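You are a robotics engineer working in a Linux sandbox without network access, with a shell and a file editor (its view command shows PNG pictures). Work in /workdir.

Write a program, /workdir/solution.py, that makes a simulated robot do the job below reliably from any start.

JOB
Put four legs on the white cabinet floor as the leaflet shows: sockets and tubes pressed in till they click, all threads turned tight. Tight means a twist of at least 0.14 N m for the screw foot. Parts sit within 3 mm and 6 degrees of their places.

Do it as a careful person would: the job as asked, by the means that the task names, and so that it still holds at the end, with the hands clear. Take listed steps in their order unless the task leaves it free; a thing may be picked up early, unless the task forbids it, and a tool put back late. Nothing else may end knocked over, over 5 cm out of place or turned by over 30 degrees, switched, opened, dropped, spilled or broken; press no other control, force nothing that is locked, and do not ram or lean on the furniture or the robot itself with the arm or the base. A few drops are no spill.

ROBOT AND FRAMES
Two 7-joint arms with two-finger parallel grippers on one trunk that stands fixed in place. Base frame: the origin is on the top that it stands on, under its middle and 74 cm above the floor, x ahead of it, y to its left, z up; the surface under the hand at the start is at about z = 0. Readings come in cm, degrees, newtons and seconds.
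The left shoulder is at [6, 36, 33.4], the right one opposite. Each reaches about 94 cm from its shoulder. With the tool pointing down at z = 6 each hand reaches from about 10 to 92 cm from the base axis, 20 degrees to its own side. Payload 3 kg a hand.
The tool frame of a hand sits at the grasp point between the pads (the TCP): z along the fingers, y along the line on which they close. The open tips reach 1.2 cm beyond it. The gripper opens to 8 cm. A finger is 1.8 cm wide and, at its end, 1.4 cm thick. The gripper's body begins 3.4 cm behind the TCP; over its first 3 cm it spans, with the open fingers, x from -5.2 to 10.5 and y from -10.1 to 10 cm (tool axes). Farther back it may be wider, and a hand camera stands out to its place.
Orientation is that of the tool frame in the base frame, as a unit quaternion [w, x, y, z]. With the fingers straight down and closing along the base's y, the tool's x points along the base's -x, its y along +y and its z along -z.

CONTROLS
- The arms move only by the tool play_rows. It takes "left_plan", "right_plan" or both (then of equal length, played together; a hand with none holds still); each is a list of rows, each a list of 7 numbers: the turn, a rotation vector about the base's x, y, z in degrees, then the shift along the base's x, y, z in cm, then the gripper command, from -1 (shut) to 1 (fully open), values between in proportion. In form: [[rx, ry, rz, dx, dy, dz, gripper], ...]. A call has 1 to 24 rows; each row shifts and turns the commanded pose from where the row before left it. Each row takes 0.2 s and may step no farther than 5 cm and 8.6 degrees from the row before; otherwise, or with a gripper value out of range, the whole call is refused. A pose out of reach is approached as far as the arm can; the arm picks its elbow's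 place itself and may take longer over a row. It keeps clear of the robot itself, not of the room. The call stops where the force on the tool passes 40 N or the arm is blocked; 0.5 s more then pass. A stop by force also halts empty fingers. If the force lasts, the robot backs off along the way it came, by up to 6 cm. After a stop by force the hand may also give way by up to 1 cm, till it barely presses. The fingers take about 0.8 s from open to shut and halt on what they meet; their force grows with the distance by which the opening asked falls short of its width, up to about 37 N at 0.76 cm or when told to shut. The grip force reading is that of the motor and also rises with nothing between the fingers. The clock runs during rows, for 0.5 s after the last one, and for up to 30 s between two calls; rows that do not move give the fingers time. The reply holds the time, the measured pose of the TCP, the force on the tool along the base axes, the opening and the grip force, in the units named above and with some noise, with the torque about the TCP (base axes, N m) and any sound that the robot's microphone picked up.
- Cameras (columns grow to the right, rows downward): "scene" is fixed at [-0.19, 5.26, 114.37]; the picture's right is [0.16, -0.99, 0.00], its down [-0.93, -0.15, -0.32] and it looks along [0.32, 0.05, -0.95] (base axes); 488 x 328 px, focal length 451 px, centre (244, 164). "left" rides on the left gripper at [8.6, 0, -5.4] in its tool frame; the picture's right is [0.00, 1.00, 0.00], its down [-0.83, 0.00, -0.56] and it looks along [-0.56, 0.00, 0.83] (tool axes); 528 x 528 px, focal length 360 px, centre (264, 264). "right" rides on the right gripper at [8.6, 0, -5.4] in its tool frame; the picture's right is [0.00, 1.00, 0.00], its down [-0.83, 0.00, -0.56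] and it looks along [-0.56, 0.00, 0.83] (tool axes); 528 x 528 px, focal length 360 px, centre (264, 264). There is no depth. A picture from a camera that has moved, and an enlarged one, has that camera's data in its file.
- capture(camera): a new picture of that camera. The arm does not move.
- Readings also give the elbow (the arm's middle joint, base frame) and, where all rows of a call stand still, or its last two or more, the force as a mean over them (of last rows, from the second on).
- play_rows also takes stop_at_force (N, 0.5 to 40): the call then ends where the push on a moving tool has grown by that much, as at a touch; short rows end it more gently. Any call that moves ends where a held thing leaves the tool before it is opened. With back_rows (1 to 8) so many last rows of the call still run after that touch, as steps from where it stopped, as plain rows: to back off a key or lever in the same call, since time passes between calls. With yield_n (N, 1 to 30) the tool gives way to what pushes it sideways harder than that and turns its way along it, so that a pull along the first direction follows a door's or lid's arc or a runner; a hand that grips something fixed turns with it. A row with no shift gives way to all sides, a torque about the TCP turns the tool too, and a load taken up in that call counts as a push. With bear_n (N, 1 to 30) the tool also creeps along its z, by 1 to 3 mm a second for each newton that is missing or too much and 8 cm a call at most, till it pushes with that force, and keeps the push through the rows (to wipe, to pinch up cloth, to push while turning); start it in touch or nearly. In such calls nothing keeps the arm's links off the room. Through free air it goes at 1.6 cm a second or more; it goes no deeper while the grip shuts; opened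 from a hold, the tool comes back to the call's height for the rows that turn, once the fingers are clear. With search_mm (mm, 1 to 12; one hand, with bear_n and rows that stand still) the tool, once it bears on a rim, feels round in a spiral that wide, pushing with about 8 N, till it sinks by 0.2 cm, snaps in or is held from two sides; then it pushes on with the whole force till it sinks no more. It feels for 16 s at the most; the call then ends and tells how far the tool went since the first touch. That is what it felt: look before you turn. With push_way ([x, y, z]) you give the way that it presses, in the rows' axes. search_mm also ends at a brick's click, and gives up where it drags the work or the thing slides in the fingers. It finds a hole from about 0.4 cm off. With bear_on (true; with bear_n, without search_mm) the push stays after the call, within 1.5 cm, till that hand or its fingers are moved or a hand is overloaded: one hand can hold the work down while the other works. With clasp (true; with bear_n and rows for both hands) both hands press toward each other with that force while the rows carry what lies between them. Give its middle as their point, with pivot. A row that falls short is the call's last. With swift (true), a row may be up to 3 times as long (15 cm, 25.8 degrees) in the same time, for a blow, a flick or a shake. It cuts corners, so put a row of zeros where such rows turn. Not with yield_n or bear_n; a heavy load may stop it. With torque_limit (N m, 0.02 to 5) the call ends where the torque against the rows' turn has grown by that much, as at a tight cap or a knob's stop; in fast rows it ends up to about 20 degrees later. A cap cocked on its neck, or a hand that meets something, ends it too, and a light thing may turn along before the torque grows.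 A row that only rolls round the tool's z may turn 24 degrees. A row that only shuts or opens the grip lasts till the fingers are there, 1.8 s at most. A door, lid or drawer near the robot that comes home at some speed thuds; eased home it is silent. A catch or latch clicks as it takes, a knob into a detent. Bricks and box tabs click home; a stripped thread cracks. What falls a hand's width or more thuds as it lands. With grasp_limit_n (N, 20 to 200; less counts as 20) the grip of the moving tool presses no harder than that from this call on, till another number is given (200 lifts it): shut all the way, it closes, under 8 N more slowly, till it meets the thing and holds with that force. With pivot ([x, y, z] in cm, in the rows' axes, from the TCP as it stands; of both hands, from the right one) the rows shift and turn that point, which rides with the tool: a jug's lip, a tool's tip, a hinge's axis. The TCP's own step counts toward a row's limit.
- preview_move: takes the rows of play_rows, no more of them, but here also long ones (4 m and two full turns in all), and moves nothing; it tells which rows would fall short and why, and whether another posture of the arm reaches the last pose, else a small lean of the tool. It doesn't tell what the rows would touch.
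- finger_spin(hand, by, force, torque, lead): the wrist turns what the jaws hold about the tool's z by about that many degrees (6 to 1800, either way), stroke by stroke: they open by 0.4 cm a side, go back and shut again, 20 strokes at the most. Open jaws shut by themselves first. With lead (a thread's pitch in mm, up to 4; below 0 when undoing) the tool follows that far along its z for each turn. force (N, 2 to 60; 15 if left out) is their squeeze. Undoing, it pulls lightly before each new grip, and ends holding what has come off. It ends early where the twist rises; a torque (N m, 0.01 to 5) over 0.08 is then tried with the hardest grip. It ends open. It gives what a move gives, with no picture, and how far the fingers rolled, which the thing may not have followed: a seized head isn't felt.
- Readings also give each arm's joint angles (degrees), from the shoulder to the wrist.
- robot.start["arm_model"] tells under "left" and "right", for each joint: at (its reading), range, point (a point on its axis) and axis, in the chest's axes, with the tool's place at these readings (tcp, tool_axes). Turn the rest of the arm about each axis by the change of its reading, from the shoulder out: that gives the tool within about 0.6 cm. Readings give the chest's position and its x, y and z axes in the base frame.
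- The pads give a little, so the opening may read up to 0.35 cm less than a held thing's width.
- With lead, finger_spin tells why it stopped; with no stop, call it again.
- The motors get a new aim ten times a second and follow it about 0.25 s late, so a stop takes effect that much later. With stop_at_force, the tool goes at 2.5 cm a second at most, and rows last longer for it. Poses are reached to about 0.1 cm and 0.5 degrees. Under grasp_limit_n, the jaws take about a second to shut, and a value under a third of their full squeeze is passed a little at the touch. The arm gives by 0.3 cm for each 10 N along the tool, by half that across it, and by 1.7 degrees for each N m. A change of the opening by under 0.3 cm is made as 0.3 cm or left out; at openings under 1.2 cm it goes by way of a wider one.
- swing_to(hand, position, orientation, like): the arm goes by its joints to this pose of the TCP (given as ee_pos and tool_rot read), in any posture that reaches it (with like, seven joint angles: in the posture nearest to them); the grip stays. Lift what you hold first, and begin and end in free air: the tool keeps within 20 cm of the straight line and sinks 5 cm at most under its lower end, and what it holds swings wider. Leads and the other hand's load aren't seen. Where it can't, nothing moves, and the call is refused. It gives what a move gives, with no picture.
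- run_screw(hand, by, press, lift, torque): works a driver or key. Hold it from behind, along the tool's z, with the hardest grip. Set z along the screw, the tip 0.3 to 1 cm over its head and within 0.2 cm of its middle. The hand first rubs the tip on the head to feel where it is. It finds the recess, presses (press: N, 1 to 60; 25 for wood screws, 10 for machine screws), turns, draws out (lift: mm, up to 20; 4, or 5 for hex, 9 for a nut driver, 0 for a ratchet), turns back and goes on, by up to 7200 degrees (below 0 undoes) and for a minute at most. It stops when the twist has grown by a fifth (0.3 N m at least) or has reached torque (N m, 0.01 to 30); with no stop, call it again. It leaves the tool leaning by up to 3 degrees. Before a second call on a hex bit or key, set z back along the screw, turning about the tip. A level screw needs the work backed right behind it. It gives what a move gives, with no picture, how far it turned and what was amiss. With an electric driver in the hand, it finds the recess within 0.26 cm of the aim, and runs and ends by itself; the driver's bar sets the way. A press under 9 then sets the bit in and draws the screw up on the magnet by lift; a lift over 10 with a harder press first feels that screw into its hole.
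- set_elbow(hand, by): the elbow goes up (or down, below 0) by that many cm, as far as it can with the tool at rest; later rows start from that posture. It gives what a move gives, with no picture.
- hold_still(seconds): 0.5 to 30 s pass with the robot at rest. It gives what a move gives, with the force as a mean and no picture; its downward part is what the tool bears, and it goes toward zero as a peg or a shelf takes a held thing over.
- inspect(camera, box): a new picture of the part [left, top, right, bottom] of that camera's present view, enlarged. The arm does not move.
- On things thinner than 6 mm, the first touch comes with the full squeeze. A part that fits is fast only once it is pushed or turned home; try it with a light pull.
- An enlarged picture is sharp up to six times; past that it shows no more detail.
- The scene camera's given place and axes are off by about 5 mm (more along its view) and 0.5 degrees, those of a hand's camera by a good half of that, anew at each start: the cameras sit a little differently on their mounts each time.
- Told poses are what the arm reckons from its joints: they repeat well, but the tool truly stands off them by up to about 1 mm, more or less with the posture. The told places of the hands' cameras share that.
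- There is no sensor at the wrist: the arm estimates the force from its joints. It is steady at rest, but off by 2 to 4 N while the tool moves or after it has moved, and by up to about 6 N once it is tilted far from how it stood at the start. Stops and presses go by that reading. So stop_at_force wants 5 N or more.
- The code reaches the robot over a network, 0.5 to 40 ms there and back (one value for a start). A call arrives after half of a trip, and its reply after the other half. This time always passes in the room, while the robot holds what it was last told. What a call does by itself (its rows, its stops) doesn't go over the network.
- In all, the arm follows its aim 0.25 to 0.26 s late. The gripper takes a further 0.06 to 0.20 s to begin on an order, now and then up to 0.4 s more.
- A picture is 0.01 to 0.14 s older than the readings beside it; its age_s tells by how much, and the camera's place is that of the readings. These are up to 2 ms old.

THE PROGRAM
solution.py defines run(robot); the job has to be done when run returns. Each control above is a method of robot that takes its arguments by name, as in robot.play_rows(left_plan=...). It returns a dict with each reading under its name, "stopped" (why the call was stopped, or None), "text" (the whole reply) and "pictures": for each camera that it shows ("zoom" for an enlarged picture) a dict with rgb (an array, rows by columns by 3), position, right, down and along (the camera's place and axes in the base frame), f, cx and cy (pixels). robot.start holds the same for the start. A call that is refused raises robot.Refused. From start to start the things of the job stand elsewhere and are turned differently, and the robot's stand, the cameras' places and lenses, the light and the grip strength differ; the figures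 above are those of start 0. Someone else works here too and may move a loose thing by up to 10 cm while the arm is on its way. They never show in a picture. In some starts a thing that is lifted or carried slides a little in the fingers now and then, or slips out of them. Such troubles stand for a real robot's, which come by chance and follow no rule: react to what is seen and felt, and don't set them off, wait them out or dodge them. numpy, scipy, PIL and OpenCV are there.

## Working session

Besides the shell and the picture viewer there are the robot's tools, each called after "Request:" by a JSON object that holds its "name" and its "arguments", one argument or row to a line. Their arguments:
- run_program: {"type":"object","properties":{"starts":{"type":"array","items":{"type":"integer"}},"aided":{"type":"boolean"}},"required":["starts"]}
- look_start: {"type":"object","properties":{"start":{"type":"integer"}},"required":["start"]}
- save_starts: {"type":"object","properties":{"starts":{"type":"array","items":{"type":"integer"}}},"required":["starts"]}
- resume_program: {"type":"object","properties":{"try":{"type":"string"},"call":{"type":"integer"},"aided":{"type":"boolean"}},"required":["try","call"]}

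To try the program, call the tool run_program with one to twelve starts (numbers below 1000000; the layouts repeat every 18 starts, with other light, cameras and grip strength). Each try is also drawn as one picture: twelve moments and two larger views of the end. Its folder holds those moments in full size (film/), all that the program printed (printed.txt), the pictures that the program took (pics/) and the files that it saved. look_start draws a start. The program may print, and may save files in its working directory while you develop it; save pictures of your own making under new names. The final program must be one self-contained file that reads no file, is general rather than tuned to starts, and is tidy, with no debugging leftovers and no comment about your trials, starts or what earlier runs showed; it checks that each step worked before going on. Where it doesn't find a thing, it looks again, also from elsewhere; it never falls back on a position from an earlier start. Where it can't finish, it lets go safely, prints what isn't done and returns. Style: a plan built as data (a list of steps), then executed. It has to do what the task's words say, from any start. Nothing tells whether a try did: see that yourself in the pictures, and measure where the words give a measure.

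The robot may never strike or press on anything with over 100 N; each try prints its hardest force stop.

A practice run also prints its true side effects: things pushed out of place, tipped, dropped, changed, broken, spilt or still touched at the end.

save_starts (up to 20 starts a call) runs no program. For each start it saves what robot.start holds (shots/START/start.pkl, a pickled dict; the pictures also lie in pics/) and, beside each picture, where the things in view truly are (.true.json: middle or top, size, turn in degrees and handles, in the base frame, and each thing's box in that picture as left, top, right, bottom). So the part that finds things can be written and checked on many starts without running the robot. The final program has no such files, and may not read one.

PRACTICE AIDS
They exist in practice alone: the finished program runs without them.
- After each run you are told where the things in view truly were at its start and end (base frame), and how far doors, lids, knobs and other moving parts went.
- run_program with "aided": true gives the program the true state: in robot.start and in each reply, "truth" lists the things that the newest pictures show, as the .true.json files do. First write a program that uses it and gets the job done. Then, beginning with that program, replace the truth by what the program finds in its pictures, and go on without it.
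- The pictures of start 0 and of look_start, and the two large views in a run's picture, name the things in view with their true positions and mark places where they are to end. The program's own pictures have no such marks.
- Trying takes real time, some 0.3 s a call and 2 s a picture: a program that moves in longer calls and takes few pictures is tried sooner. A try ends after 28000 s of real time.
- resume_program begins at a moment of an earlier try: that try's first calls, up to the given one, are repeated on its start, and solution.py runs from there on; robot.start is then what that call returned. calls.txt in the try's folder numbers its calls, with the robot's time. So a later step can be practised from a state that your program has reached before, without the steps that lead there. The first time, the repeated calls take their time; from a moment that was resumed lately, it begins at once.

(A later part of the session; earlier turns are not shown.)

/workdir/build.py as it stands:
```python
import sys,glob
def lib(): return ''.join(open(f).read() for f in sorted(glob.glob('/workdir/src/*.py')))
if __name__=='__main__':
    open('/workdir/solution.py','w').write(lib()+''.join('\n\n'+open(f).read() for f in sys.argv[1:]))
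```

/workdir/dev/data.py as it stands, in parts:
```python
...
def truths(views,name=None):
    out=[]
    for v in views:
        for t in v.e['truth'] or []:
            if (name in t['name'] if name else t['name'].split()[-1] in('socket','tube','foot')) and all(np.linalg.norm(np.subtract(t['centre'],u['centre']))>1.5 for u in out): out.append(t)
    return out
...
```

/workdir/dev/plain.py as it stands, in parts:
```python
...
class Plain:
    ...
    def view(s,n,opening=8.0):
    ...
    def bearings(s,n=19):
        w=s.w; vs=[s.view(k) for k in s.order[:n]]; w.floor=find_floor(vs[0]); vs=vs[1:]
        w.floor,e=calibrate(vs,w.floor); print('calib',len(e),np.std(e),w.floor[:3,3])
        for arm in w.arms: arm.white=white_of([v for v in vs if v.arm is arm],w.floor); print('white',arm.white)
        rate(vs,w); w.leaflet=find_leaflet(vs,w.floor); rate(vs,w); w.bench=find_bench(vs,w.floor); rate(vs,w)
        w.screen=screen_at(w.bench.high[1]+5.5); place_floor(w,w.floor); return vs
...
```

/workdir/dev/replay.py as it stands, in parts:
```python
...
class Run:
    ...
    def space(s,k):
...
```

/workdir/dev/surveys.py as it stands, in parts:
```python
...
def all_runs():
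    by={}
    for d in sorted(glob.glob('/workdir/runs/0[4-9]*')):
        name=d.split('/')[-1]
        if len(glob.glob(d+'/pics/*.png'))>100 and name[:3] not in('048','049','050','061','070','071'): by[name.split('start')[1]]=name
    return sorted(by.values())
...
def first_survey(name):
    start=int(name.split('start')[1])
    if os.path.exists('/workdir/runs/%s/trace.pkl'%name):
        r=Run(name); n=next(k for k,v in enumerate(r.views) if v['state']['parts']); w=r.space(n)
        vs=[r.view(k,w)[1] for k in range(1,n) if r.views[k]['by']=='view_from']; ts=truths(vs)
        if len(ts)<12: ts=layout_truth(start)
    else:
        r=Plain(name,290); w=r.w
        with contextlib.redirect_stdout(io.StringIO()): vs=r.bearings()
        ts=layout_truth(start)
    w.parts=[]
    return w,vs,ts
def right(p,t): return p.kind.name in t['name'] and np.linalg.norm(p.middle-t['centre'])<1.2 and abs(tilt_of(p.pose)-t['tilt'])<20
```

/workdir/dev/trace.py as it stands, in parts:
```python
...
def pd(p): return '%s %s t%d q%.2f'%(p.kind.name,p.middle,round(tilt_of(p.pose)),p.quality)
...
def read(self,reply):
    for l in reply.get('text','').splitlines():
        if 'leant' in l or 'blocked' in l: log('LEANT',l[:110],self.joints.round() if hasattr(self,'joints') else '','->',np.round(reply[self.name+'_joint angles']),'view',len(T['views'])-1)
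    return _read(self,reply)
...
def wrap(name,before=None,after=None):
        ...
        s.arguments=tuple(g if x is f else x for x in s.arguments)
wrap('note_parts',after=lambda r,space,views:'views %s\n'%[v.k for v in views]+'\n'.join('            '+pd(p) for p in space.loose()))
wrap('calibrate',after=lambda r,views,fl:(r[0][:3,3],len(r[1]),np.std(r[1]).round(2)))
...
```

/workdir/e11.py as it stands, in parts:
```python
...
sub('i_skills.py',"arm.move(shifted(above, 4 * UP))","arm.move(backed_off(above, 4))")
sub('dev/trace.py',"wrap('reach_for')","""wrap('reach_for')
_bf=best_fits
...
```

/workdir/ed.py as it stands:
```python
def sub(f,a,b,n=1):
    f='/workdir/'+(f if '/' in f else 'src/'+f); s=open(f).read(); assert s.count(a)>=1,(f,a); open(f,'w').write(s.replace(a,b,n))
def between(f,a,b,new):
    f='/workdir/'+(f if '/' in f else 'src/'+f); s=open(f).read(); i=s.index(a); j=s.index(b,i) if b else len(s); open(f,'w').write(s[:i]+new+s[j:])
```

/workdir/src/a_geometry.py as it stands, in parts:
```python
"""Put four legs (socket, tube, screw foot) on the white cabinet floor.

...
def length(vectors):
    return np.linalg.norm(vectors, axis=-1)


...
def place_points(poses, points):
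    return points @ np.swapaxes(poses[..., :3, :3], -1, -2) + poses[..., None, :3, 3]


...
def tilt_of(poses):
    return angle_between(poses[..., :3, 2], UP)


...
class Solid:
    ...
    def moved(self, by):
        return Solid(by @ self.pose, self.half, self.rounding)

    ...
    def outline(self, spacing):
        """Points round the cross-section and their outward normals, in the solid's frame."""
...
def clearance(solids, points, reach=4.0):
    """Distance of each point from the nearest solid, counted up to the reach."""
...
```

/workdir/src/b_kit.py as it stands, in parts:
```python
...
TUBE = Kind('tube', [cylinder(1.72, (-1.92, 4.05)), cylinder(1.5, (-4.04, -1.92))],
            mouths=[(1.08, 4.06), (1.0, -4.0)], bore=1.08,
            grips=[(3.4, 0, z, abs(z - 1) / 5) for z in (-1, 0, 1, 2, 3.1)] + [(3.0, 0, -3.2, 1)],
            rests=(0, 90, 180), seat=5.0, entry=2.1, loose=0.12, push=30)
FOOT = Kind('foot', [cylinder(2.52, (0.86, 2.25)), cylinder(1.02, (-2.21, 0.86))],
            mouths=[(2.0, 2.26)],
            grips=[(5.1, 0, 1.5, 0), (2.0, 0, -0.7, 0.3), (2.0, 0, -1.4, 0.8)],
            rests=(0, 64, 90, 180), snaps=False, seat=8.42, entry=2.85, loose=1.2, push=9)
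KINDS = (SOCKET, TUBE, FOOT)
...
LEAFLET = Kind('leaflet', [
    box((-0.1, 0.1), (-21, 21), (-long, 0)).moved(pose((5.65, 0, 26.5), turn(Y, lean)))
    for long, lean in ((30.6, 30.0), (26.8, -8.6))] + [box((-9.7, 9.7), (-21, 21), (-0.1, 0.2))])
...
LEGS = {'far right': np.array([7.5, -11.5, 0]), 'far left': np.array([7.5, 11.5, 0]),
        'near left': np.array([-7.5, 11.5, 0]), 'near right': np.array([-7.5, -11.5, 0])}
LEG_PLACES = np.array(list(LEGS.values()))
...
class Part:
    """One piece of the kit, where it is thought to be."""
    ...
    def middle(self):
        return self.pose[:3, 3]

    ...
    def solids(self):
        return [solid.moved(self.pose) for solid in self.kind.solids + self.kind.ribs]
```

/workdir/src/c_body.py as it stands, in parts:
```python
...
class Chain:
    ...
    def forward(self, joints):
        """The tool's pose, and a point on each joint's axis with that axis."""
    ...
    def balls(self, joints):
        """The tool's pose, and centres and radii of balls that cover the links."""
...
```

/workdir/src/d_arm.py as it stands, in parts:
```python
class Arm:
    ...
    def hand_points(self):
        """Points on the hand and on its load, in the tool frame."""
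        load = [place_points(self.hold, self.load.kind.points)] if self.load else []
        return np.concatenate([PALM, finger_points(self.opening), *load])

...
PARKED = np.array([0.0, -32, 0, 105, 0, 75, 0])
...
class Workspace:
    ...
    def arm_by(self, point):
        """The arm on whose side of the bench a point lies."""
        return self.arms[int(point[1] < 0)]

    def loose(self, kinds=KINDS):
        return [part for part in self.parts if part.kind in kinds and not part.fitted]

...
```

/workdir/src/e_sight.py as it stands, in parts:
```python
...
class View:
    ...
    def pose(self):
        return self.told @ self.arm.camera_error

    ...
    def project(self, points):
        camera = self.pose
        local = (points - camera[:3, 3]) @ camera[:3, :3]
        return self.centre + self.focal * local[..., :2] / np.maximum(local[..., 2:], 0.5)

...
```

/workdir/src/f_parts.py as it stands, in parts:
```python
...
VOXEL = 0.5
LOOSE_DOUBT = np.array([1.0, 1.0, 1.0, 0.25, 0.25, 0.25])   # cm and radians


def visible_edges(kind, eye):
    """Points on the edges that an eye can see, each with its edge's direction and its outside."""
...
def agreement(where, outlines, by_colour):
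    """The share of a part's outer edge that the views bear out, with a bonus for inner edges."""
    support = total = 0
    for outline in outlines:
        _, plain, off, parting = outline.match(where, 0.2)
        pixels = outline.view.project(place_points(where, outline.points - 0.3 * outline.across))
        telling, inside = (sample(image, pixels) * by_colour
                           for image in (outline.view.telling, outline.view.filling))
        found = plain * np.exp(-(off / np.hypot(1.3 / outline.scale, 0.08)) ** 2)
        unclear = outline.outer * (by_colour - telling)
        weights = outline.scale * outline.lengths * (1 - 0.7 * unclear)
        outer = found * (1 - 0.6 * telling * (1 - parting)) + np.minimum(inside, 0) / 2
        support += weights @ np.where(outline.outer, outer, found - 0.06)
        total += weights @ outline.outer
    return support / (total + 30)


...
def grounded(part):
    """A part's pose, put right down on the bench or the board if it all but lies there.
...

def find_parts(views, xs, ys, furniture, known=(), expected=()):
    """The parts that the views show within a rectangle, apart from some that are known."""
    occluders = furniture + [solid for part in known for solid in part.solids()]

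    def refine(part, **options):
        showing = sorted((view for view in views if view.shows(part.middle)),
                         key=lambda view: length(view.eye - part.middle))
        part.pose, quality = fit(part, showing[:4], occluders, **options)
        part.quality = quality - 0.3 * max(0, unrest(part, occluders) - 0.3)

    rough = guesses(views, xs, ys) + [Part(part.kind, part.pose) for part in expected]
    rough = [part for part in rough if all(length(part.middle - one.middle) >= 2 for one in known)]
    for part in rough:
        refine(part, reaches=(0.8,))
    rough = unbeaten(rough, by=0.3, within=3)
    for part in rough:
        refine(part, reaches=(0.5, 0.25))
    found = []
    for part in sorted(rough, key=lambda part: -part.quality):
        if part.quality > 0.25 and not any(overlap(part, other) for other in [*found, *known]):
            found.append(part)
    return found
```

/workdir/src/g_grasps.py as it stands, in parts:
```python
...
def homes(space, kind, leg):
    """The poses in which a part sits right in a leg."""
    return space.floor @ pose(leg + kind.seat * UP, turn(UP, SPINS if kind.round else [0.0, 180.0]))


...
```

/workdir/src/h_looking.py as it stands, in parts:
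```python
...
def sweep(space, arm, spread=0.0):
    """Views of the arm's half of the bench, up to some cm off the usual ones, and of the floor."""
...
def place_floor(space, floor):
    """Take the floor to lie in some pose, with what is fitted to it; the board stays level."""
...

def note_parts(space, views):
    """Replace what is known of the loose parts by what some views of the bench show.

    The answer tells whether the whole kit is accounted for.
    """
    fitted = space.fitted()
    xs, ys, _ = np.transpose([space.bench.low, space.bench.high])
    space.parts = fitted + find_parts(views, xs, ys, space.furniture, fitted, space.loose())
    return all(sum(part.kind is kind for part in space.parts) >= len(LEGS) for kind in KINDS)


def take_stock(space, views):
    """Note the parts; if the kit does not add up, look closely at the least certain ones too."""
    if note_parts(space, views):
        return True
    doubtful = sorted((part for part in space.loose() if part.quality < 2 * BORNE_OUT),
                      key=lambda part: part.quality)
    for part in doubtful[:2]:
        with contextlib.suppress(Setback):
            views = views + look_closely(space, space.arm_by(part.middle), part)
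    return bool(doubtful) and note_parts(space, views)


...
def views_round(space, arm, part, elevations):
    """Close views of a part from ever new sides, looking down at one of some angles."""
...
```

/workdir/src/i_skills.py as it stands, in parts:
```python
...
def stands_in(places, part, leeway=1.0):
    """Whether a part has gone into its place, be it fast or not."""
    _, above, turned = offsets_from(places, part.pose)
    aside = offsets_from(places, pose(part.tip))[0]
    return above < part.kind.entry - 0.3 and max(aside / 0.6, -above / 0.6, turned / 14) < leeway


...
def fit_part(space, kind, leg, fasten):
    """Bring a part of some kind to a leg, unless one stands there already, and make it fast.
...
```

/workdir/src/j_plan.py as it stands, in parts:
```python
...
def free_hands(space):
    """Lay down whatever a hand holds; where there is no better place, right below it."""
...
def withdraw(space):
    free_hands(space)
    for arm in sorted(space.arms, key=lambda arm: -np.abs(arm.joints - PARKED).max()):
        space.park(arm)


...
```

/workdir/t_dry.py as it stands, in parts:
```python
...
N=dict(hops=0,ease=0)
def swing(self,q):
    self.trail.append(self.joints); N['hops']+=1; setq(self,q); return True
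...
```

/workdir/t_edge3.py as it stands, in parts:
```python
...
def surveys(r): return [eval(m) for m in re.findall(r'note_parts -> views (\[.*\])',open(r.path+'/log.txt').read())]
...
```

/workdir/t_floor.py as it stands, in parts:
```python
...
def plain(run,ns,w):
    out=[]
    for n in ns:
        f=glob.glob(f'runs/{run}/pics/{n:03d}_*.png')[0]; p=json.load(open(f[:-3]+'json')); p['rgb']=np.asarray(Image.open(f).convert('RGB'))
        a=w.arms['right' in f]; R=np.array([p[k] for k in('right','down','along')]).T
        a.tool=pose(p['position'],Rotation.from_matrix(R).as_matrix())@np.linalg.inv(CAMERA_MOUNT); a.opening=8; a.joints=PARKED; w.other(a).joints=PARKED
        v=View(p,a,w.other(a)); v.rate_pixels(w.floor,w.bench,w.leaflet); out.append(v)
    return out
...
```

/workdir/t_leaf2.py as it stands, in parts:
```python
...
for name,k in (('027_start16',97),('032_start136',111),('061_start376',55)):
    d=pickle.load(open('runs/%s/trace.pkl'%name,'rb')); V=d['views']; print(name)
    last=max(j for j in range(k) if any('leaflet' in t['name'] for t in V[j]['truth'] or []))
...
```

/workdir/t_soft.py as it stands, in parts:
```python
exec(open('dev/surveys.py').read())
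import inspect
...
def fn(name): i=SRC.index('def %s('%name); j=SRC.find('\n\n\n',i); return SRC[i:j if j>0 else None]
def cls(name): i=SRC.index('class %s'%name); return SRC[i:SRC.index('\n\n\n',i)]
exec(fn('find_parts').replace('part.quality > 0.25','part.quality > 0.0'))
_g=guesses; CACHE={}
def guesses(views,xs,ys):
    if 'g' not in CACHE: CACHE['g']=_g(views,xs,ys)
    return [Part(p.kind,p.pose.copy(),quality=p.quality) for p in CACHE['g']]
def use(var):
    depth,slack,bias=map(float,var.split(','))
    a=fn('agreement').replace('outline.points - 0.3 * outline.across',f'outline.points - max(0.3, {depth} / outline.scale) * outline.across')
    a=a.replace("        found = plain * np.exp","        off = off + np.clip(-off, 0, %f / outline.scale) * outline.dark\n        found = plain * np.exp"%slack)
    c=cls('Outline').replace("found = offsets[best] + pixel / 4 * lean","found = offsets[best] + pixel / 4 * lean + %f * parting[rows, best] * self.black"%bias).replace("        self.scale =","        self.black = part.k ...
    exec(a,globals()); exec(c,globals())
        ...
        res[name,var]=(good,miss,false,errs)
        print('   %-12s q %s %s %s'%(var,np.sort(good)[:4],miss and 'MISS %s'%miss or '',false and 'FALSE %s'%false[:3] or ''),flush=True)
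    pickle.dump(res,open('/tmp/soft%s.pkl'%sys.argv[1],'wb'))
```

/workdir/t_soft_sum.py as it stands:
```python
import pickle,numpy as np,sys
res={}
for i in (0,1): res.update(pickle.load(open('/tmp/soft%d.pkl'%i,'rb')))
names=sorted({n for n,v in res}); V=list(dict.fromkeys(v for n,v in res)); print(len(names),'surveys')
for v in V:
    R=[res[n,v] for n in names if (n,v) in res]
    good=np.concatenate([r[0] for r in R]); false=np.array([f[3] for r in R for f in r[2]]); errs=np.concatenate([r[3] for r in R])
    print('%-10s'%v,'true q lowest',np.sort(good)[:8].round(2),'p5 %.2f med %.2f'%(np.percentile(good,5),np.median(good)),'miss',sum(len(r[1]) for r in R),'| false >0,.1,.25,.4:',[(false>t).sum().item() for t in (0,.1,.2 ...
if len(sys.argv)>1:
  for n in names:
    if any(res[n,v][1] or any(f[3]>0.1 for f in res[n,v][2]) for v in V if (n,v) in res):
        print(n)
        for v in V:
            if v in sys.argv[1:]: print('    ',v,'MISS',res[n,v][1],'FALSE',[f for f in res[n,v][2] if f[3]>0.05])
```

```bash
cd /workdir && pkill -f t_soft.py; python - <<'E'
from ed import *
sub('src/f_parts.py','''        pixels = outline.view.project(place_points(where, outline.points - 0.3 * outline.across))
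''','''        inward = max(0.3, BLUR / outline.scale) * outline.across
        pixels = outline.view.project(place_points(where, outline.points - inward))
''')
sub('src/f_parts.py','''LOOSE_DOUBT = np.array([1.0, 1.0, 1.0, 0.25, 0.25, 0.25])   # cm and radians
''','''LOOSE_DOUBT = np.array([1.0, 1.0, 1.0, 0.25, 0.25, 0.25])   # cm and radians
BLUR = 4.0      # so many pixels of a dark part's border may take on the ground's colour
SEEN = 0.25     # the least quality of a fit that counts as a part
''')
sub('src/f_parts.py','''def find_parts(views, xs, ys, furniture, known=(), expected=()):''','''def find_parts(views, xs, ys, furniture, known=(), expected=(), least=SEEN):''')
sub('src/f_parts.py','''part.quality > 0.25 and not any(overlap''','''part.quality > least and not any(overlap''')
sub('src/h_looking.py','''def note_parts(space, views):''','''def note_parts(space, views, least=SEEN):''')
sub('src/h_looking.py','''    space.parts = fitted + find_parts(views, xs, ys, space.furniture, fitted, space.loose())
''','''    space.parts = fitted + find_parts(views, xs, ys, space.furniture, fitted, space.loose(), least)
''')
sub('src/h_looking.py','''        return True
    doubtful = sorted(''','''        return True
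    note_parts(space, views, least=0.0)     # now the faintest sign of a part is worth a look
    doubtful = sorted(''')
sub('src/h_looking.py','''doubtful[:2]''','''doubtful[:3]''')
sub('dev/trace.py','''wrap('note_parts',after=lambda r,space,views:''','''wrap('note_parts',after=lambda r,space,views,**k:''')
E
cat > t_290f.py <<'E'
exec(open('dev/plain.py').read())
r=Plain('069_start290',290); w=r.w; vs=r.bearings(); print(note_parts(w,vs),[pd(p) for p in w.parts[-3:]])
legs=[Part(kind,homes(w,kind,leg)[0],fitted=True) for kind in KINDS for name,leg in LEGS.items() if not(kind is FOOT and name.startswith('near'))]
for lo,hi in ((776,830),(843,896),(909,962)):
    w.parts=list(legs); vs=[r.view(k) for k in r.order if lo<=k<=hi]
    print(note_parts(w,vs,least=0.0),[pd(p) for p in w.loose()])
legs.append(Part(FOOT,homes(w,FOOT,LEGS['near left'])[0],fitted=True))
ks=[k for k in r.order if 1048<=k<1440]
for i in range(0,len(ks)-17,18):
    w.parts=list(legs); vs=[r.view(k) for k in ks[i:i+18]]
    print(ks[i],note_parts(w,vs,least=0.0),[pd(p) for p in w.loose()])
E
OMP_NUM_THREADS=1 python t_290f.py; cat t_dry.py | head -40
```

```text
calib 170 0.3304800879912022 [28.69  2.07  3.3 ]
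white [179. 172. 157.]
white [184. 182. 172.]
True ['tube [34.9 30.7  3.2] t85 q0.53', 'foot [46.1 34.1  3.4] t3 q0.49', 'foot [41.7 26.7  3.8] t1 q0.37']
True ['foot [ 49.3 -40.1   1.9] t66 q0.54', 'foot [41.6 26.3  5.9] t169 q0.31', 'foot [33.5 10.3  6.7] t84 q0.04']
True ['foot [ 49.3 -40.1   1.8] t65 q0.42', 'foot [42.  26.4  3.8] t7 q0.39', 'foot [33.1 10.1  8.6] t109 q0.10']
True ['foot [ 49.3 -40.1   1.8] t66 q0.58', 'foot [41.7 26.3  6.2] t172 q0.31', 'tube [33.  10.8  8.5] t167 q0.12']
1048 True ['foot [42.  26.3  3.8] t7 q0.37', 'foot [34.5  9.1 10.3] t87 q0.03']
1104 True ['foot [41.9 26.3  3.9] t5 q0.33', 'foot [35.5  9.5  6.8] t96 q0.07', 'foot [20.5  9.8  6.6] t94 q0.04']
1161 True ['foot [42.  26.5  3.7] t3 q0.25', 'tube [32.6 10.6 10.4] t172 q0.01']
1218 True ['foot [42.  26.4  3.8] t5 q0.32', 'foot [34.  -7.1  7.3] t68 q0.15', 'foot [35.6  9.6  6.6] t94 q0.08']
1275 True ['foot [41.9 26.7  3.8] t1 q0.25', 'tube [33.  10.9  8.3] t166 q0.19']
1331 True ['foot [42.  26.5  3.7] t2 q0.26', 'foot [33.3 10.4  7.6] t117 q0.20', 'foot [20.3  9.7  6.7] t89 q0.01']
import build; exec(build.lib()); exec(open('dev/data.py').read())
N=dict(hops=0,ease=0)
def swing(self,q):
    self.trail.append(self.joints); N['hops']+=1; setq(self,q); return True
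def setq(a,q):
    a.joints=q; a.tool=a.chain.forward(q)[0]
    if a.load: a.load.pose=a.tool@a.hold
def move(self,goal,**k):
    if sys._getframe(1).f_code.co_name=='ease': N['ease']+=1
    path,miss=self.chain.follow(self.joints[None],goal[None]); setq(self,path[0,-1])
def open_to(self,wd): self.opening=wd
Arm.swing=swing; Arm.move=move; Arm.open_to=open_to
class V: pass
def take_view(space,arm): v=V(); v.eye=(arm.tool@CAMERA_MOUNT)[:3,3]; return v
def recognise(*a): return True
def look_at_load(*a): return 0
def check_in_place(*a): pass
def pick_up(space,g):
    a=g.arm; a.move(g.part.pose@g.tool); a.opening=g.width; a.load,a.hold=g.part,g.hold; a.move(shifted(a.tool,LIFT*UP))
    if g.cost>7 or not g.fitting: print('   ',g.part.kind.name,g.part.middle.round(),g.arm.name,gdesc(g),'' if g.fitting else 'ASIDE',flush=True)
    N['cost']=N.get('cost',0)+g.cost
def put_in(space,arm,places):
    part=arm.load; t=carry(space,arm,places); arm.move(holding_at(arm,t,0)); draw_back(arm,arm.opening+LET_GO); part.pose=t; part.fitted=part.kind is not FOOT; return part
def fasten(space,part,places):
    a=stand_over(space,part,places); part.fitted=True; N['screw']=N.get('screw','')+a.name[0]
def shove(space,g):
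    print('    SHOVE',g.part.kind.name,g.part.middle.round(),g.arm.name,'cost',round(g.cost,1),g.stroke.round(1),flush=True)
    a=g.arm; s=g.part.pose@g.tool; a.move(s); a.move(shifted(s,g.stroke)); a.move(backed_off(a.tool,STAND_OFF)); g.part.pose=shifted(g.part.pose,g.stroke)
_cg=choose_grasp
def choose_grasp(space,parts,kind,places):
    g=_cg(space,parts,kind,places)
    if g and g.stroke is not None:
        for a in space.arms:
            for p in parts:
                h=plan_grasp(space,a,p,*resting_places(space,a,p),SKEWS,False)
                print('      alt',a.name,h and (round(h.cost,1),gdesc(h)))
    return g
for i in sys.argv[1:]:
    path=DATA[int(i)]; w=world(path); print(i,path[-18:-9],w.floor[:2,3].round(),flush=True); t0=time.time(); N.clear(); N.update(hops=0,ease=0)
    try:
```

```bash
cd /workdir && cat > t_soft2.py <<'E'
src=open('t_soft.py').read(); exec(src[:src.index('res={}')].replace("exec(fn('find_parts').replace('part.quality > 0.25','part.quality > 0.0'))",""))
def later():
    r=Plain('069_start290',290); w=r.w
    with contextlib.redirect_stdout(io.StringIO()): r.bearings()
    legs=[Part(kind,homes(w,kind,leg)[0],fitted=True) for kind in KINDS for name,leg in LEGS.items() if not(kind is FOOT and name=='near right')]
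    ks=[k for k in r.order if 1048<=k<1440]
    for i in range(0,len(ks)-17,18):
        yield '290:%d'%ks[i],lambda i=i:(w,[r.view(k) for k in ks[i:i+18]],legs,[dict(name='screw foot',centre=[41.7,26.5,3.8],tilt=0)])
    for name in all_runs():
        if not os.path.exists('runs/%s/trace.pkl'%name): continue
        R=Run(name); by=[v['by'] for v in R.views]; k=25; n=0
        while k<len(by) and n<2:
            if by[k]=='view_from':
                j=k
                while j<len(by) and by[j]=='view_from' and j-k<18: j+=1
                if j-k>=16 and j<len(by):
                    def get(R=R,k=k,j=j):
                        w=R.space(j); vs=[R.view(i,w)[1] for i in range(k,j)]; fitted=w.fitted()
                        return w,vs,fitted,[t for t in truths(vs[::-1]) if all(length(p.middle-t['centre'])>1.5 for p in fitted)]
                    n+=1; yield '%s:%d'%(name,k),get
                k=j
            else: k+=1
res={}
for i,(name,get) in enumerate(later()):
    if i%2!=int(sys.argv[1]): continue
    w,vs,fitted,ts=get(); CACHE.clear(); xs,ys,_=np.transpose([w.bench.low,w.bench.high]); print(name,len(fitted),len(ts))
    for var in sys.argv[2:]:
        use(var); ps=find_parts(vs,xs,ys,w.furniture,fitted,least=0.0)
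        good=[float(p.quality) for p in ps if any(right(p,t) for t in ts)]
        miss=[(t['name'][-4:],t['centre'],t['tilt']) for t in ts if not any(right(p,t) for p in ps)]
        false=[(p.kind.name,p.middle.round(1).tolist(),round(tilt_of(p.pose)),round(float(p.quality),2)) for p in ps if not any(right(p,t) for t in ts)]
        errs=[min(np.linalg.norm(p.middle-t['centre']) for t in ts) for p in ps if any(right(p,t) for t in ts)]
        res[name,var]=(good,miss,false,errs)
        print('   %-12s q %s %s %s'%(var,np.sort(good)[:4],miss and 'MISS %s'%miss or '',false and 'FALSE %s'%false[:3] or ''),flush=True)
    pickle.dump(res,open('/tmp/soft%s.pkl'%sys.argv[1],'wb'))
E
V="0,0,0 4,0,0 4,0.8,0"
(OMP_NUM_THREADS=1 timeout 560 python t_soft2.py 0 $V > /tmp/s0.txt 2>&1 & OMP_NUM_THREADS=1 timeout 560 python t_soft2.py 1 $V > /tmp/s1.txt 2>&1; wait); head -12 /tmp/s0.txt /tmp/s1.txt;  python t_soft_sum.py 0,0,0 4,0,0 4,0.8,0 | grep -v "^290" | cut -c1-220
```

```text
==> /tmp/s0.txt <==
290:1048 11 1
   0,0,0        q [0.23]  FALSE [('foot', [34.5, 9.1, 10.3], 87, 0.03)]
   4,0,0        q [0.37]  FALSE [('foot', [34.5, 9.1, 10.3], 87, 0.03)]
   4,0.8,0      q [0.44]  FALSE [('foot', [34.5, 9.1, 10.3], 87, 0.05)]
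290:1161 11 1
   0,0,0        q [0.15]  FALSE [('tube', [32.6, 10.6, 10.4], 172, 0.01)]
   4,0,0        q [0.25]  FALSE [('tube', [32.6, 10.6, 10.4], 172, 0.01)]
   4,0.8,0      q [0.32]  FALSE [('tube', [32.6, 10.6, 10.4], 172, 0.05), ('foot', [20.3, 9.7, 6.8], 90, 0.01)]
290:1275 11 1
   0,0,0        q [] MISS [('foot', [41.7, 26.5, 3.8], 0)] FALSE [('tube', [33.0, 10.9, 8.3], 166, 0.19), ('foot', [41.8, 26.3, 5.7], 177, 0.09)]
   4,0,0        q [0.25]  FALSE [('tube', [33.0, 10.9, 8.3], 166, 0.19)]
   4,0.8,0      q [0.29]  FALSE [('tube', [33.0, 10.9, 8.3], 166, 0.23)]

==> /tmp/s1.txt <==
290:1104 11 1
   0,0,0        q [0.21]  FALSE [('foot', [35.5, 9.5, 6.8], 96, 0.07), ('foot', [20.5, 9.8, 6.6], 94, 0.04)]
   4,0,0        q [0.33]  FALSE [('foot', [35.5, 9.5, 6.8], 96, 0.07), ('foot', [20.5, 9.8, 6.6], 94, 0.04)]
   4,0.8,0      q [0.42]  FALSE [('foot', [35.5, 9.5, 6.8], 96, 0.09), ('foot', [20.5, 9.8, 6.6], 94, 0.06)]
290:1218 11 1
   0,0,0        q [0.21]  FALSE [('foot', [34.0, -7.1, 7.3], 68, 0.15), ('foot', [35.6, 9.6, 6.6], 94, 0.08)]
   4,0,0        q [0.32]  FALSE [('foot', [34.0, -7.1, 7.3], 68, 0.15), ('foot', [35.6, 9.6, 6.6], 94, 0.08)]
   4,0.8,0      q [0.4]  FALSE [('foot', [34.0, -7.1, 7.3], 68, 0.18), ('foot', [35.6, 9.6, 6.6], 94, 0.1)]
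290:1331 11 1
   0,0,0        q [0.18]  FALSE [('foot', [33.3, 10.4, 7.6], 117, 0.2), ('foot', [20.3, 9.7, 6.7], 89, 0.01)]
   4,0,0        q [0.26]  FALSE [('foot', [33.3, 10.4, 7.6], 117, 0.2), ('foot', [20.3, 9.7, 6.7], 89, 0.01)]
   4,0.8,0      q [0.33]  FALSE [('foot', [33.3, 10.4, 7.6], 117, 0.23), ('foot', [20.3, 9.7, 6.7], 89, 0.02)]
33 surveys
0,0,0      true q lowest [0.15 0.18 0.21 0.21 0.23 0.27 0.32 0.36] p5 0.38 med 0.71 miss 4 | false >0,.1,.25,.4: [38, 14, 3, 0] err 0.211 p95 0.44
4,0,0      true q lowest [0.25 0.25 0.26 0.27 0.32 0.33 0.37 0.42] p5 0.45 med 0.72 miss 3 | false >0,.1,.25,.4: [38, 15, 3, 0] err 0.214 p95 0.46
4,0.8,0    true q lowest [0.27 0.29 0.32 0.33 0.4  0.42 0.44 0.53] p5 0.54 med 0.81 miss 3 | false >0,.1,.25,.4: [42, 17, 4, 2] err 0.212 p95 0.44
060_start312:37
     0,0,0 MISS [] FALSE [('foot', [37.8, 17.0, 8.1], 94, 0.18)]
     4,0,0 MISS [] FALSE [('foot', [37.8, 17.0, 8.1], 94, 0.18), ('tube', [-4.9, -10.0, 2.2], 95, 0.07)]
     4,0.8,0 MISS [] FALSE [('foot', [37.8, 17.0, 8.1], 94, 0.22), ('tube', [-4.9, -10.0, 2.2], 95, 0.09)]
060_start312:78
     0,0,0 MISS [] FALSE [('foot', [37.8, 16.8, 8.5], 64, 0.16)]
     4,0,0 MISS [] FALSE [('foot', [37.8, 16.8, 8.5], 64, 0.16)]
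     4,0.8,0 MISS [] FALSE [('foot', [37.8, 16.8, 8.5], 64, 0.18)]
060_start324:25
     0,0,0 MISS [('foot', [46.7, 36.5, 3.8], 0)] FALSE [('foot', [46.6, 36.3, 6.4], 171, 0.31)]
     4,0,0 MISS [('foot', [46.7, 36.5, 3.8], 0)] FALSE [('foot', [46.6, 36.3, 6.4], 171, 0.35)]
     4,0.8,0 MISS [('foot', [46.7, 36.5, 3.8], 0)] FALSE [('foot', [46.6, 36.3, 6.4], 171, 0.44)]
060_start346:68
     0,0,0 MISS [] FALSE [('foot', [46.2, 28.4, 2.3], 4, 0.11)]
     4,0,0 MISS [] FALSE [('foot', [46.2, 28.4, 2.3], 4, 0.11), ('tube', [75.2, 66.1, 1.2], 87, 0.06)]
     4,0.8,0 MISS [] FALSE [('foot', [46.2, 28.4, 2.3], 4, 0.24), ('tube', [75.2, 66.1, 1.2], 87, 0.09)]
060_start376:37
     0,0,0 MISS [] FALSE [('tube', [37.6, 2.8, 8.8], 10, 0.24)]
     4,0,0 MISS [] FALSE [('tube', [37.6, 2.8, 8.8], 10, 0.24)]
     4,0.8,0 MISS [] FALSE [('tube', [37.6, 2.8, 8.8], 10, 0.28), ('foot', [39.1, 20.6, 7.9], 19, 0.07)]
060_start376:87
     0,0,0 MISS [] FALSE [('foot', [39.0, 2.9, 7.2], 66, 0.15), ('foot', [38.2, 21.0, 9.2], 104, 0.08)]
     4,0,0 MISS [] FALSE [('foot', [39.0, 2.9, 7.2], 66, 0.15), ('foot', [38.2, 21.0, 9.2], 104, 0.08)]
     4,0.8,0 MISS [] FALSE [('foot', [39.0, 2.9, 7.2], 66, 0.18), ('foot', [38.2, 21.0, 9.2], 104, 0.11), ('tube', [25.6, -2.9, 7.8], 179, 0.06)]
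068_start191:29
     0,0,0 MISS [] FALSE [('foot', [38.6, -7.5, 7.6], 58, 0.09)]
     4,0,0 MISS [] FALSE [('foot', [38.6, -7.5, 7.6], 58, 0.09)]
     4,0.8,0 MISS [] FALSE [('foot', [38.6, -7.5, 7.6], 58, 0.11)]
068_start263:47
     0,0,0 MISS [('tube', [50.9, -46.0, 1.7], 90)] FALSE [('socket', [51.1, -46.0, 3.1], 105, 0.4)]
     4,0,0 MISS [('tube', [50.9, -46.0, 1.7], 90)] FALSE [('socket', [51.1, -46.0, 3.1], 105, 0.4)]
     4,0.8,0 MISS [('tube', [50.9, -46.0, 1.7], 90)] FALSE [('socket', [51.1, -46.0, 3.1], 105, 0.47)]
068_start281:58
     0,0,0 MISS [] FALSE [('foot', [37.9, 10.7, 7.1], 100, 0.11)]
     4,0,0 MISS [] FALSE [('foot', [37.9, 10.7, 7.1], 100, 0.11)]
     4,0.8,0 MISS [] FALSE [('foot', [37.9, 10.7, 7.1], 100, 0.14)]
068_start317:82
     0,0,0 MISS [('tube', [-0.3, -8.3, 1.7], 90)] FALSE [('tube', [-1.9, -9.3, 2.1], 90, 0.32), ('foot', [38.7, 10.8, 6.6], 79, 0.12)]
     4,0,0 MISS [('tube', [-0.3, -8.3, 1.7], 90)] FALSE [('foot', [0.1, -7.3, 2.9], 87, 0.32), ('foot', [-3.5, -9.5, 2.5], 164, 0.17), ('foot', [38.7, 10.8, 6.6], 79, 0.12)]
     4,0.8,0 MISS [('tube', [-0.3, -8.3, 1.7], 90)] FALSE [('foot', [0.1, -7.3, 2.9], 87, 0.35), ('foot', [-3.5, -9.5, 2.5], 164, 0.19), ('foot', [38.7, 10.8, 6.6], 79, 0.15)]
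068_start335:82
     0,0,0 MISS [] FALSE [('foot', [38.5, 10.5, 7.4], 75, 0.15)]
     4,0,0 MISS [] FALSE [('foot', [38.5, 10.5, 7.4], 75, 0.15)]
     4,0.8,0 MISS [] FALSE [('foot', [38.5, 10.5, 7.4], 75, 0.16)]
     0,0,0 MISS [] FALSE [('foot', [34.0, -7.1, 7.3], 68, 0.15), ('foot', [35.6, 9.6, 6.6], 94, 0.08)]
     4,0,0 MISS [] FALSE [('foot', [34.0, -7.1, 7.3], 68, 0.15), ('foot', [35.6, 9.6, 6.6], 94, 0.08)]
     4,0.8,0 MISS [] FALSE [('foot', [34.0, -7.1, 7.3], 68, 0.18), ('foot', [35.6, 9.6, 6.6], 94, 0.1)]
     0,0,0 MISS [('foot', [41.7, 26.5, 3.8], 0)] FALSE [('tube', [33.0, 10.9, 8.3], 166, 0.19), ('foot', [41.8, 26.3, 5.7], 177, 0.09)]
     4,0,0 MISS [] FALSE [('tube', [33.0, 10.9, 8.3], 166, 0.19)]
     4,0.8,0 MISS [] FALSE [('tube', [33.0, 10.9, 8.3], 166, 0.23)]
     0,0,0 MISS [] FALSE [('foot', [33.3, 10.4, 7.6], 117, 0.2)]
     4,0,0 MISS [] FALSE [('foot', [33.3, 10.4, 7.6], 117, 0.2)]
     4,0.8,0 MISS [] FALSE [('foot', [33.3, 10.4, 7.6], 117, 0.23)]
```

```bash
cd /workdir && python - <<'E'
from ed import *
sub('src/h_looking.py','''                      key=lambda part: part.quality)
    for part in doubtful''','''                      key=lambda part: abs(part.quality - SEEN))
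    for part in doubtful''')
E
sed -n 38,60p t_dry.py
```

```text
for i in sys.argv[1:]:
    path=DATA[int(i)]; w=world(path); print(i,path[-18:-9],w.floor[:2,3].round(),flush=True); t0=time.time(); N.clear(); N.update(hops=0,ease=0)
    try:
        for a in w.arms: n=len(sweep(w,a)); N['views']=N.get('views',0)+n
        for kind in KINDS:
            for leg in LEGS.values():
                for attempt in range(3):
                    try: fit_part(w,kind,leg,fasten); break
                    except Setback as e: print('   SETBACK',kind.name,leg,e); free_hands(w)
        for name,leg in LEGS.items(): 
            tube=[p for p in w.parts if p.kind is TUBE and stands_in(homes(w,TUBE,leg),p)][0]
            print('    check',[(round(90-angle_between(v.eye-tube.middle,UP)),round(np.degrees(np.arctan2(*(v.eye-tube.middle)[1::-1])))) for v in itertools.islice(views_round(w,w.arm_by(leg),tube,(44,52)),4)])
        withdraw(w)
    except Setback as e: print('   FAIL',e)
    print('   ',{k:round(v,1) if not isinstance(v,str) else v for k,v in N.items()},'%.0fs'%(time.time()-t0),flush=True)
```

```bash
cd /workdir && cat > t_dry18.py <<'E'
src=open('t_dry.py').read()
exec(open('dev/surveys.py').read())
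exec(src[src.index('N=dict'):src.index('for i in sys.argv')].replace("def swing(self,q):\n","def swing(self,q):\n    line=np.linspace(self.joints,q,25); tool,cs,rs=self.chain.balls(line); N['link']=min(N.get('link',99),(clearance(TRUE,cs,reach=20)-rs).min()); N['hand']=min(N.get('hand',99),clearance(TRUE,place_points(tool,self.hand_points()),reach=20).min())\n"))
by={}
for name in all_runs():
    if os.path.exists('runs/%s/trace.pkl'%name): by[int(name.split('start')[1])%18]=name
for lay in sorted(by)[int(sys.argv[1])::2]:
    r=Run(by[lay]); n=next(k for k,v in enumerate(r.views) if v['state']['parts']); w=r.space(n)
    base=w.leaflet[2].pose@np.linalg.inv(LEAFLET.solids[2].pose); TRUE=[s.moved(base) for s in LEAFLET.solids]
    w.leaflet=TRUE; place_floor(w,w.floor)
    for p in w.parts: p.pose=grounded(p)
    for a in w.arms: a.joints=PARKED.copy(); a.tool=a.chain.forward(a.joints)[0]; a.opening=8.0
    print(lay,by[lay],w.floor[:2,3].round(),len(w.parts),flush=True); t0=time.time(); N.clear(); N.update(hops=0,ease=0)
    try:
        for a in w.arms: n=len(sweep(w,a)); N['views']=N.get('views',0)+n
        for kind in KINDS:
            for leg in LEGS.values():
                for attempt in range(3):
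                    try: fit_part(w,kind,leg,fasten); break
                    except Setback as e: print('   SETBACK',kind.name,leg,e); free_hands(w)
        for name,leg in LEGS.items(): 
            tube=[p for p in w.parts if p.kind is TUBE and stands_in(homes(w,TUBE,leg),p)][0]
            list(itertools.islice(views_round(w,w.arm_by(leg),tube,(44,52)),4))
        withdraw(w)
    except Setback as e: print('   FAIL',e)
    print('   ',{k:round(float(v),1) if not isinstance(v,str) else v for k,v in N.items()},'%.0fs'%(time.time()-t0),flush=True)
E
(OMP_NUM_THREADS=1 timeout 570 python t_dry18.py 0 > /tmp/d0.txt 2>&1 & OMP_NUM_THREADS=1 timeout 570 python t_dry18.py 1 > /tmp/d1.txt 2>&1; wait); cat /tmp/d0.txt /tmp/d1.txt | cut -c1-170
```

```text
0 060_start324 [34. 12.] 11
    tube [40. 41. 10.] left c7.5 z-3.2 s0.0 p90 slant3 o4.0 ASIDE
   SETBACK foot [ -7.5 -11.5   0. ] no foot was found
   SETBACK foot [ -7.5 -11.5   0. ] no foot was found
   SETBACK foot [ -7.5 -11.5   0. ] no foot was found
    {'hops': 124.0, 'ease': 0.0, 'link': 3.7, 'hand': 2.4, 'views': 18.0, 'cost': 41.5, 'screw': 'llr'} 41s
2 068_start236 [29.  2.] 12
    tube [ 38. -31.  10.] left c6.3 z-3.2 s0.0 p-90 slant178 o5.2 ASIDE
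      alt left (np.float64(14.8), 'c14.8 z3.1 s0.9 p75 slant20 o6.5')
      alt left (np.float64(15.4), 'c15.4 z1.0 s0.9 p-45 slant47 o5.3')
      alt right (np.float64(21.0), 'c21.0 z3.1 s0.0 p75 slant13 o8.0')
      alt right None
      alt left (np.float64(15.6), 'c15.6 z1.0 s0.9 p-45 slant47 o5.3')
      alt right None
    SHOVE tube [17. 49.  2.] left cost 13.0 [6.8 1.8 0. ]
    tube [23. 51.  9.] left c8.7 z3.1 s0.0 p-60 slant151 o4.4 
    tube [  2. -23.   9.] right c19.6 z3.1 s0.5 p90 slant30 o4.4 
    {'hops': 160.0, 'ease': 0.0, 'link': 2.2, 'hand': 2.1, 'views': 18.0, 'cost': 61.3, 'screw': 'rlrr'} 89s
4 060_start346 [34. 12.] 12
    tube [49. 40. 10.] left c7.6 z-3.2 s0.0 p75 slant33 o4.0 ASIDE
    {'hops': 123.0, 'ease': 0.0, 'link': 5.5, 'hand': 2.7, 'views': 18.0, 'cost': 37.3, 'screw': 'llrl'} 47s
6 060_start312 [34.  7.] 12
    tube [25. 49. 10.] left c7.4 z-3.2 s-0.0 p120 slant39 o5.2 ASIDE
    foot [40. 58.  9.] left c7.2 z-1.4 s-0.0 p-120 slant60 o4.2 ASIDE
    {'hops': 146.0, 'ease': 0.0, 'link': 4.2, 'hand': 2.1, 'views': 18.0, 'cost': 49.4, 'screw': 'rlrr'} 49s
8 060_start350 [34.  2.] 12
    tube [41. 31. 10.] left c8.1 z-1.0 s0.5 p60 slant42 o4.4 
    tube [ 42. -19.  10.] right c6.8 z-1.0 s0.0 p90 slant2 o4.4 ASIDE
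    {'hops': 143.0, 'ease': 0.0, 'link': 3.6, 'hand': 2.2, 'views': 18.0, 'cost': 43.9, 'screw': 'rllr'} 46s
10 051_start262 [34.  2.] 12
    socket [ 19. -33.  10.] right c11.2 z1.4 s0.5 p75 slant57 o6.1 ASIDE
    tube [ 44. -27.  10.] left c7.6 z-3.2 s0.0 p90 slant1 o4.0 ASIDE
    {'hops': 143.0, 'ease': 0.0, 'link': 2.7, 'hand': 2.0, 'views': 18.0, 'cost': 47.9, 'screw': 'rllr'} 49s
12 060_start354 [34. 12.] 12
    socket [ 15. -20.  10.] left c10.2 z0.5 s1.7 p90 slant22 o5.2 ASIDE
    socket [60. 59.  9.] left c10.9 z1.8 s0.0 p75 slant29 o6.1 ASIDE
    tube [38. 41. 10.] left c11.3 z1.0 s0.5 p75 slant34 o4.4 
    tube [40. -8. 10.] left c12.3 z2.0 s0.9 p60 slant30 o4.4 ASIDE
    {'hops': 150.0, 'ease': 0.0, 'link': 2.0, 'hand': 2.4, 'views': 18.0, 'cost': 70.2, 'screw': 'llrl'} 50s
14 068_start122 [34. 12.] 12
    tube [28. 68.  9.] left c10.0 z-3.2 s0.5 p105 slant33 o4.0 ASIDE
    {'hops': 132.0, 'ease': 0.0, 'link': 2.5, 'hand': 2.5, 'views': 18.0, 'cost': 34.7, 'screw': 'llrl'} 46s
16 060_start376 [34. 12.] 12
    tube [ 39. -27.  10.] left c7.5 z1.0 s0.5 p75 slant34 o4.4 
    tube [63. 40.  9.] left c5.4 z0.0 s0.0 p-90 slant180 o5.6 ASIDE
    {'hops': 159.0, 'ease': 0.0, 'link': 2.4, 'hand': 2.2, 'views': 18.0, 'cost': 35.7, 'screw': 'llrl'} 48s
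1 060_start397 [34. 12.] 12
    foot [ 61. -25.   9.] right c6.9 z-1.4 s-0.0 p-120 slant59 o4.2 ASIDE
    {'hops': 144.0, 'ease': 0.0, 'link': 4.1, 'hand': 1.8, 'views': 18.0, 'cost': 44.0, 'screw': 'llrl'} 48s
3 051_start255 [34. 12.] 12
    tube [47. 40. 10.] left c7.8 z3.1 s0.5 p75 slant34 o4.4 
    {'hops': 134.0, 'ease': 0.0, 'link': 3.0, 'hand': 2.9, 'views': 18.0, 'cost': 33.2, 'screw': 'llrl'} 43s
5 053_start275 [34.  2.] 12
    socket [ 18. -28.  10.] left c5.9 z1.4 s-0.0 p-45 slant26 o6.1 ASIDE
    tube [23. 43. 10.] right c9.3 z3.1 s0.5 p60 slant44 o4.4 
    {'hops': 133.0, 'ease': 0.0, 'link': 3.2, 'hand': 2.6, 'views': 18.0, 'cost': 39.9, 'screw': 'rllr'} 58s
7 060_start331 [34. -8.] 12
      alt left None
      alt right (np.float64(22.9), 'c22.9 z-3.2 s0.5 p75 slant23 o4.8')
      alt left None
      alt right (np.float64(22.9), 'c22.9 z-3.2 s0.5 p75 slant23 o4.8')
    SHOVE tube [ 26. -28.   3.] left cost 10.7 [7. 0. 0.]
    tube [ 33. -28.  10.] left c9.1 z1.0 s0.5 p90 slant30 o4.4 ASIDE
    {'hops': 139.0, 'ease': 0.0, 'link': 2.4, 'hand': 2.4, 'views': 18.0, 'cost': 41.0, 'screw': 'rlll'} 63s
9 051_start261 [34.  2.] 12
    tube [42. 33. 10.] right c7.6 z1.0 s0.5 p75 slant35 o4.4 
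    tube [ 53. -47.   9.] right c5.0 z-1.0 s0.0 p-90 slant178 o5.6 ASIDE
    {'hops': 136.0, 'ease': 0.0, 'link': 3.8, 'hand': 1.9, 'views': 18.0, 'cost': 40.1, 'screw': 'rllr'} 45s
11 068_start335 [34.  2.] 12
    tube [ 20. -20.  10.] left c5.9 z1.0 s0.0 p-90 slant180 o5.6 ASIDE
    foot [47. 55.  9.] left c7.1 z-1.4 s-0.0 p-120 slant63 o4.2 ASIDE
    {'hops': 140.0, 'ease': 0.0, 'link': 3.2, 'hand': 2.0, 'views': 18.0, 'cost': 46.5, 'screw': 'rllr'} 49s
13 060_start373 [34.  2.] 12
    socket [ 21. -35.  11.] right c9.3 z1.8 s0.5 p75 slant53 o6.1 ASIDE
    tube [42. 24. 10.] right c8.8 z3.1 s0.5 p90 slant30 o4.4 
    foot [31. 56.  9.] left c7.5 z-1.4 s-0.0 p-120 slant60 o4.2 ASIDE
    {'hops': 142.0, 'ease': 0.0, 'link': 2.6, 'hand': 2.9, 'views': 18.0, 'cost': 49.2, 'screw': 'rllr'} 53s
15 041_start231 [34. 12.] 12
    tube [34. 69.  9.] left c8.1 z3.1 s0.5 p75 slant33 o4.4 
    tube [44. 42. 10.] left c7.4 z-1.0 s0.0 p-90 slant179 o4.4 ASIDE
    tube [ 40. -18.  10.] right c7.3 z0.0 s0.5 p-90 slant150 o4.4 ASIDE
    {'hops': 144.0, 'ease': 0.0, 'link': 3.3, 'hand': 2.7, 'views': 18.0, 'cost': 51.1, 'screw': 'llrl'} 49s
17 060_start359 [34. 12.] 12
    tube [34. -8. 10.] left c8.7 z1.0 s0.5 p-90 slant150 o4.4 ASIDE
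    foot [62. 45.  9.] left c7.3 z-1.4 s-0.0 p-120 slant59 o4.2 ASIDE
    {'hops': 137.0, 'ease': 0.0, 'link': 2.6, 'hand': 2.1, 'views': 18.0, 'cost': 45.1, 'screw': 'llrl'} 45s
```

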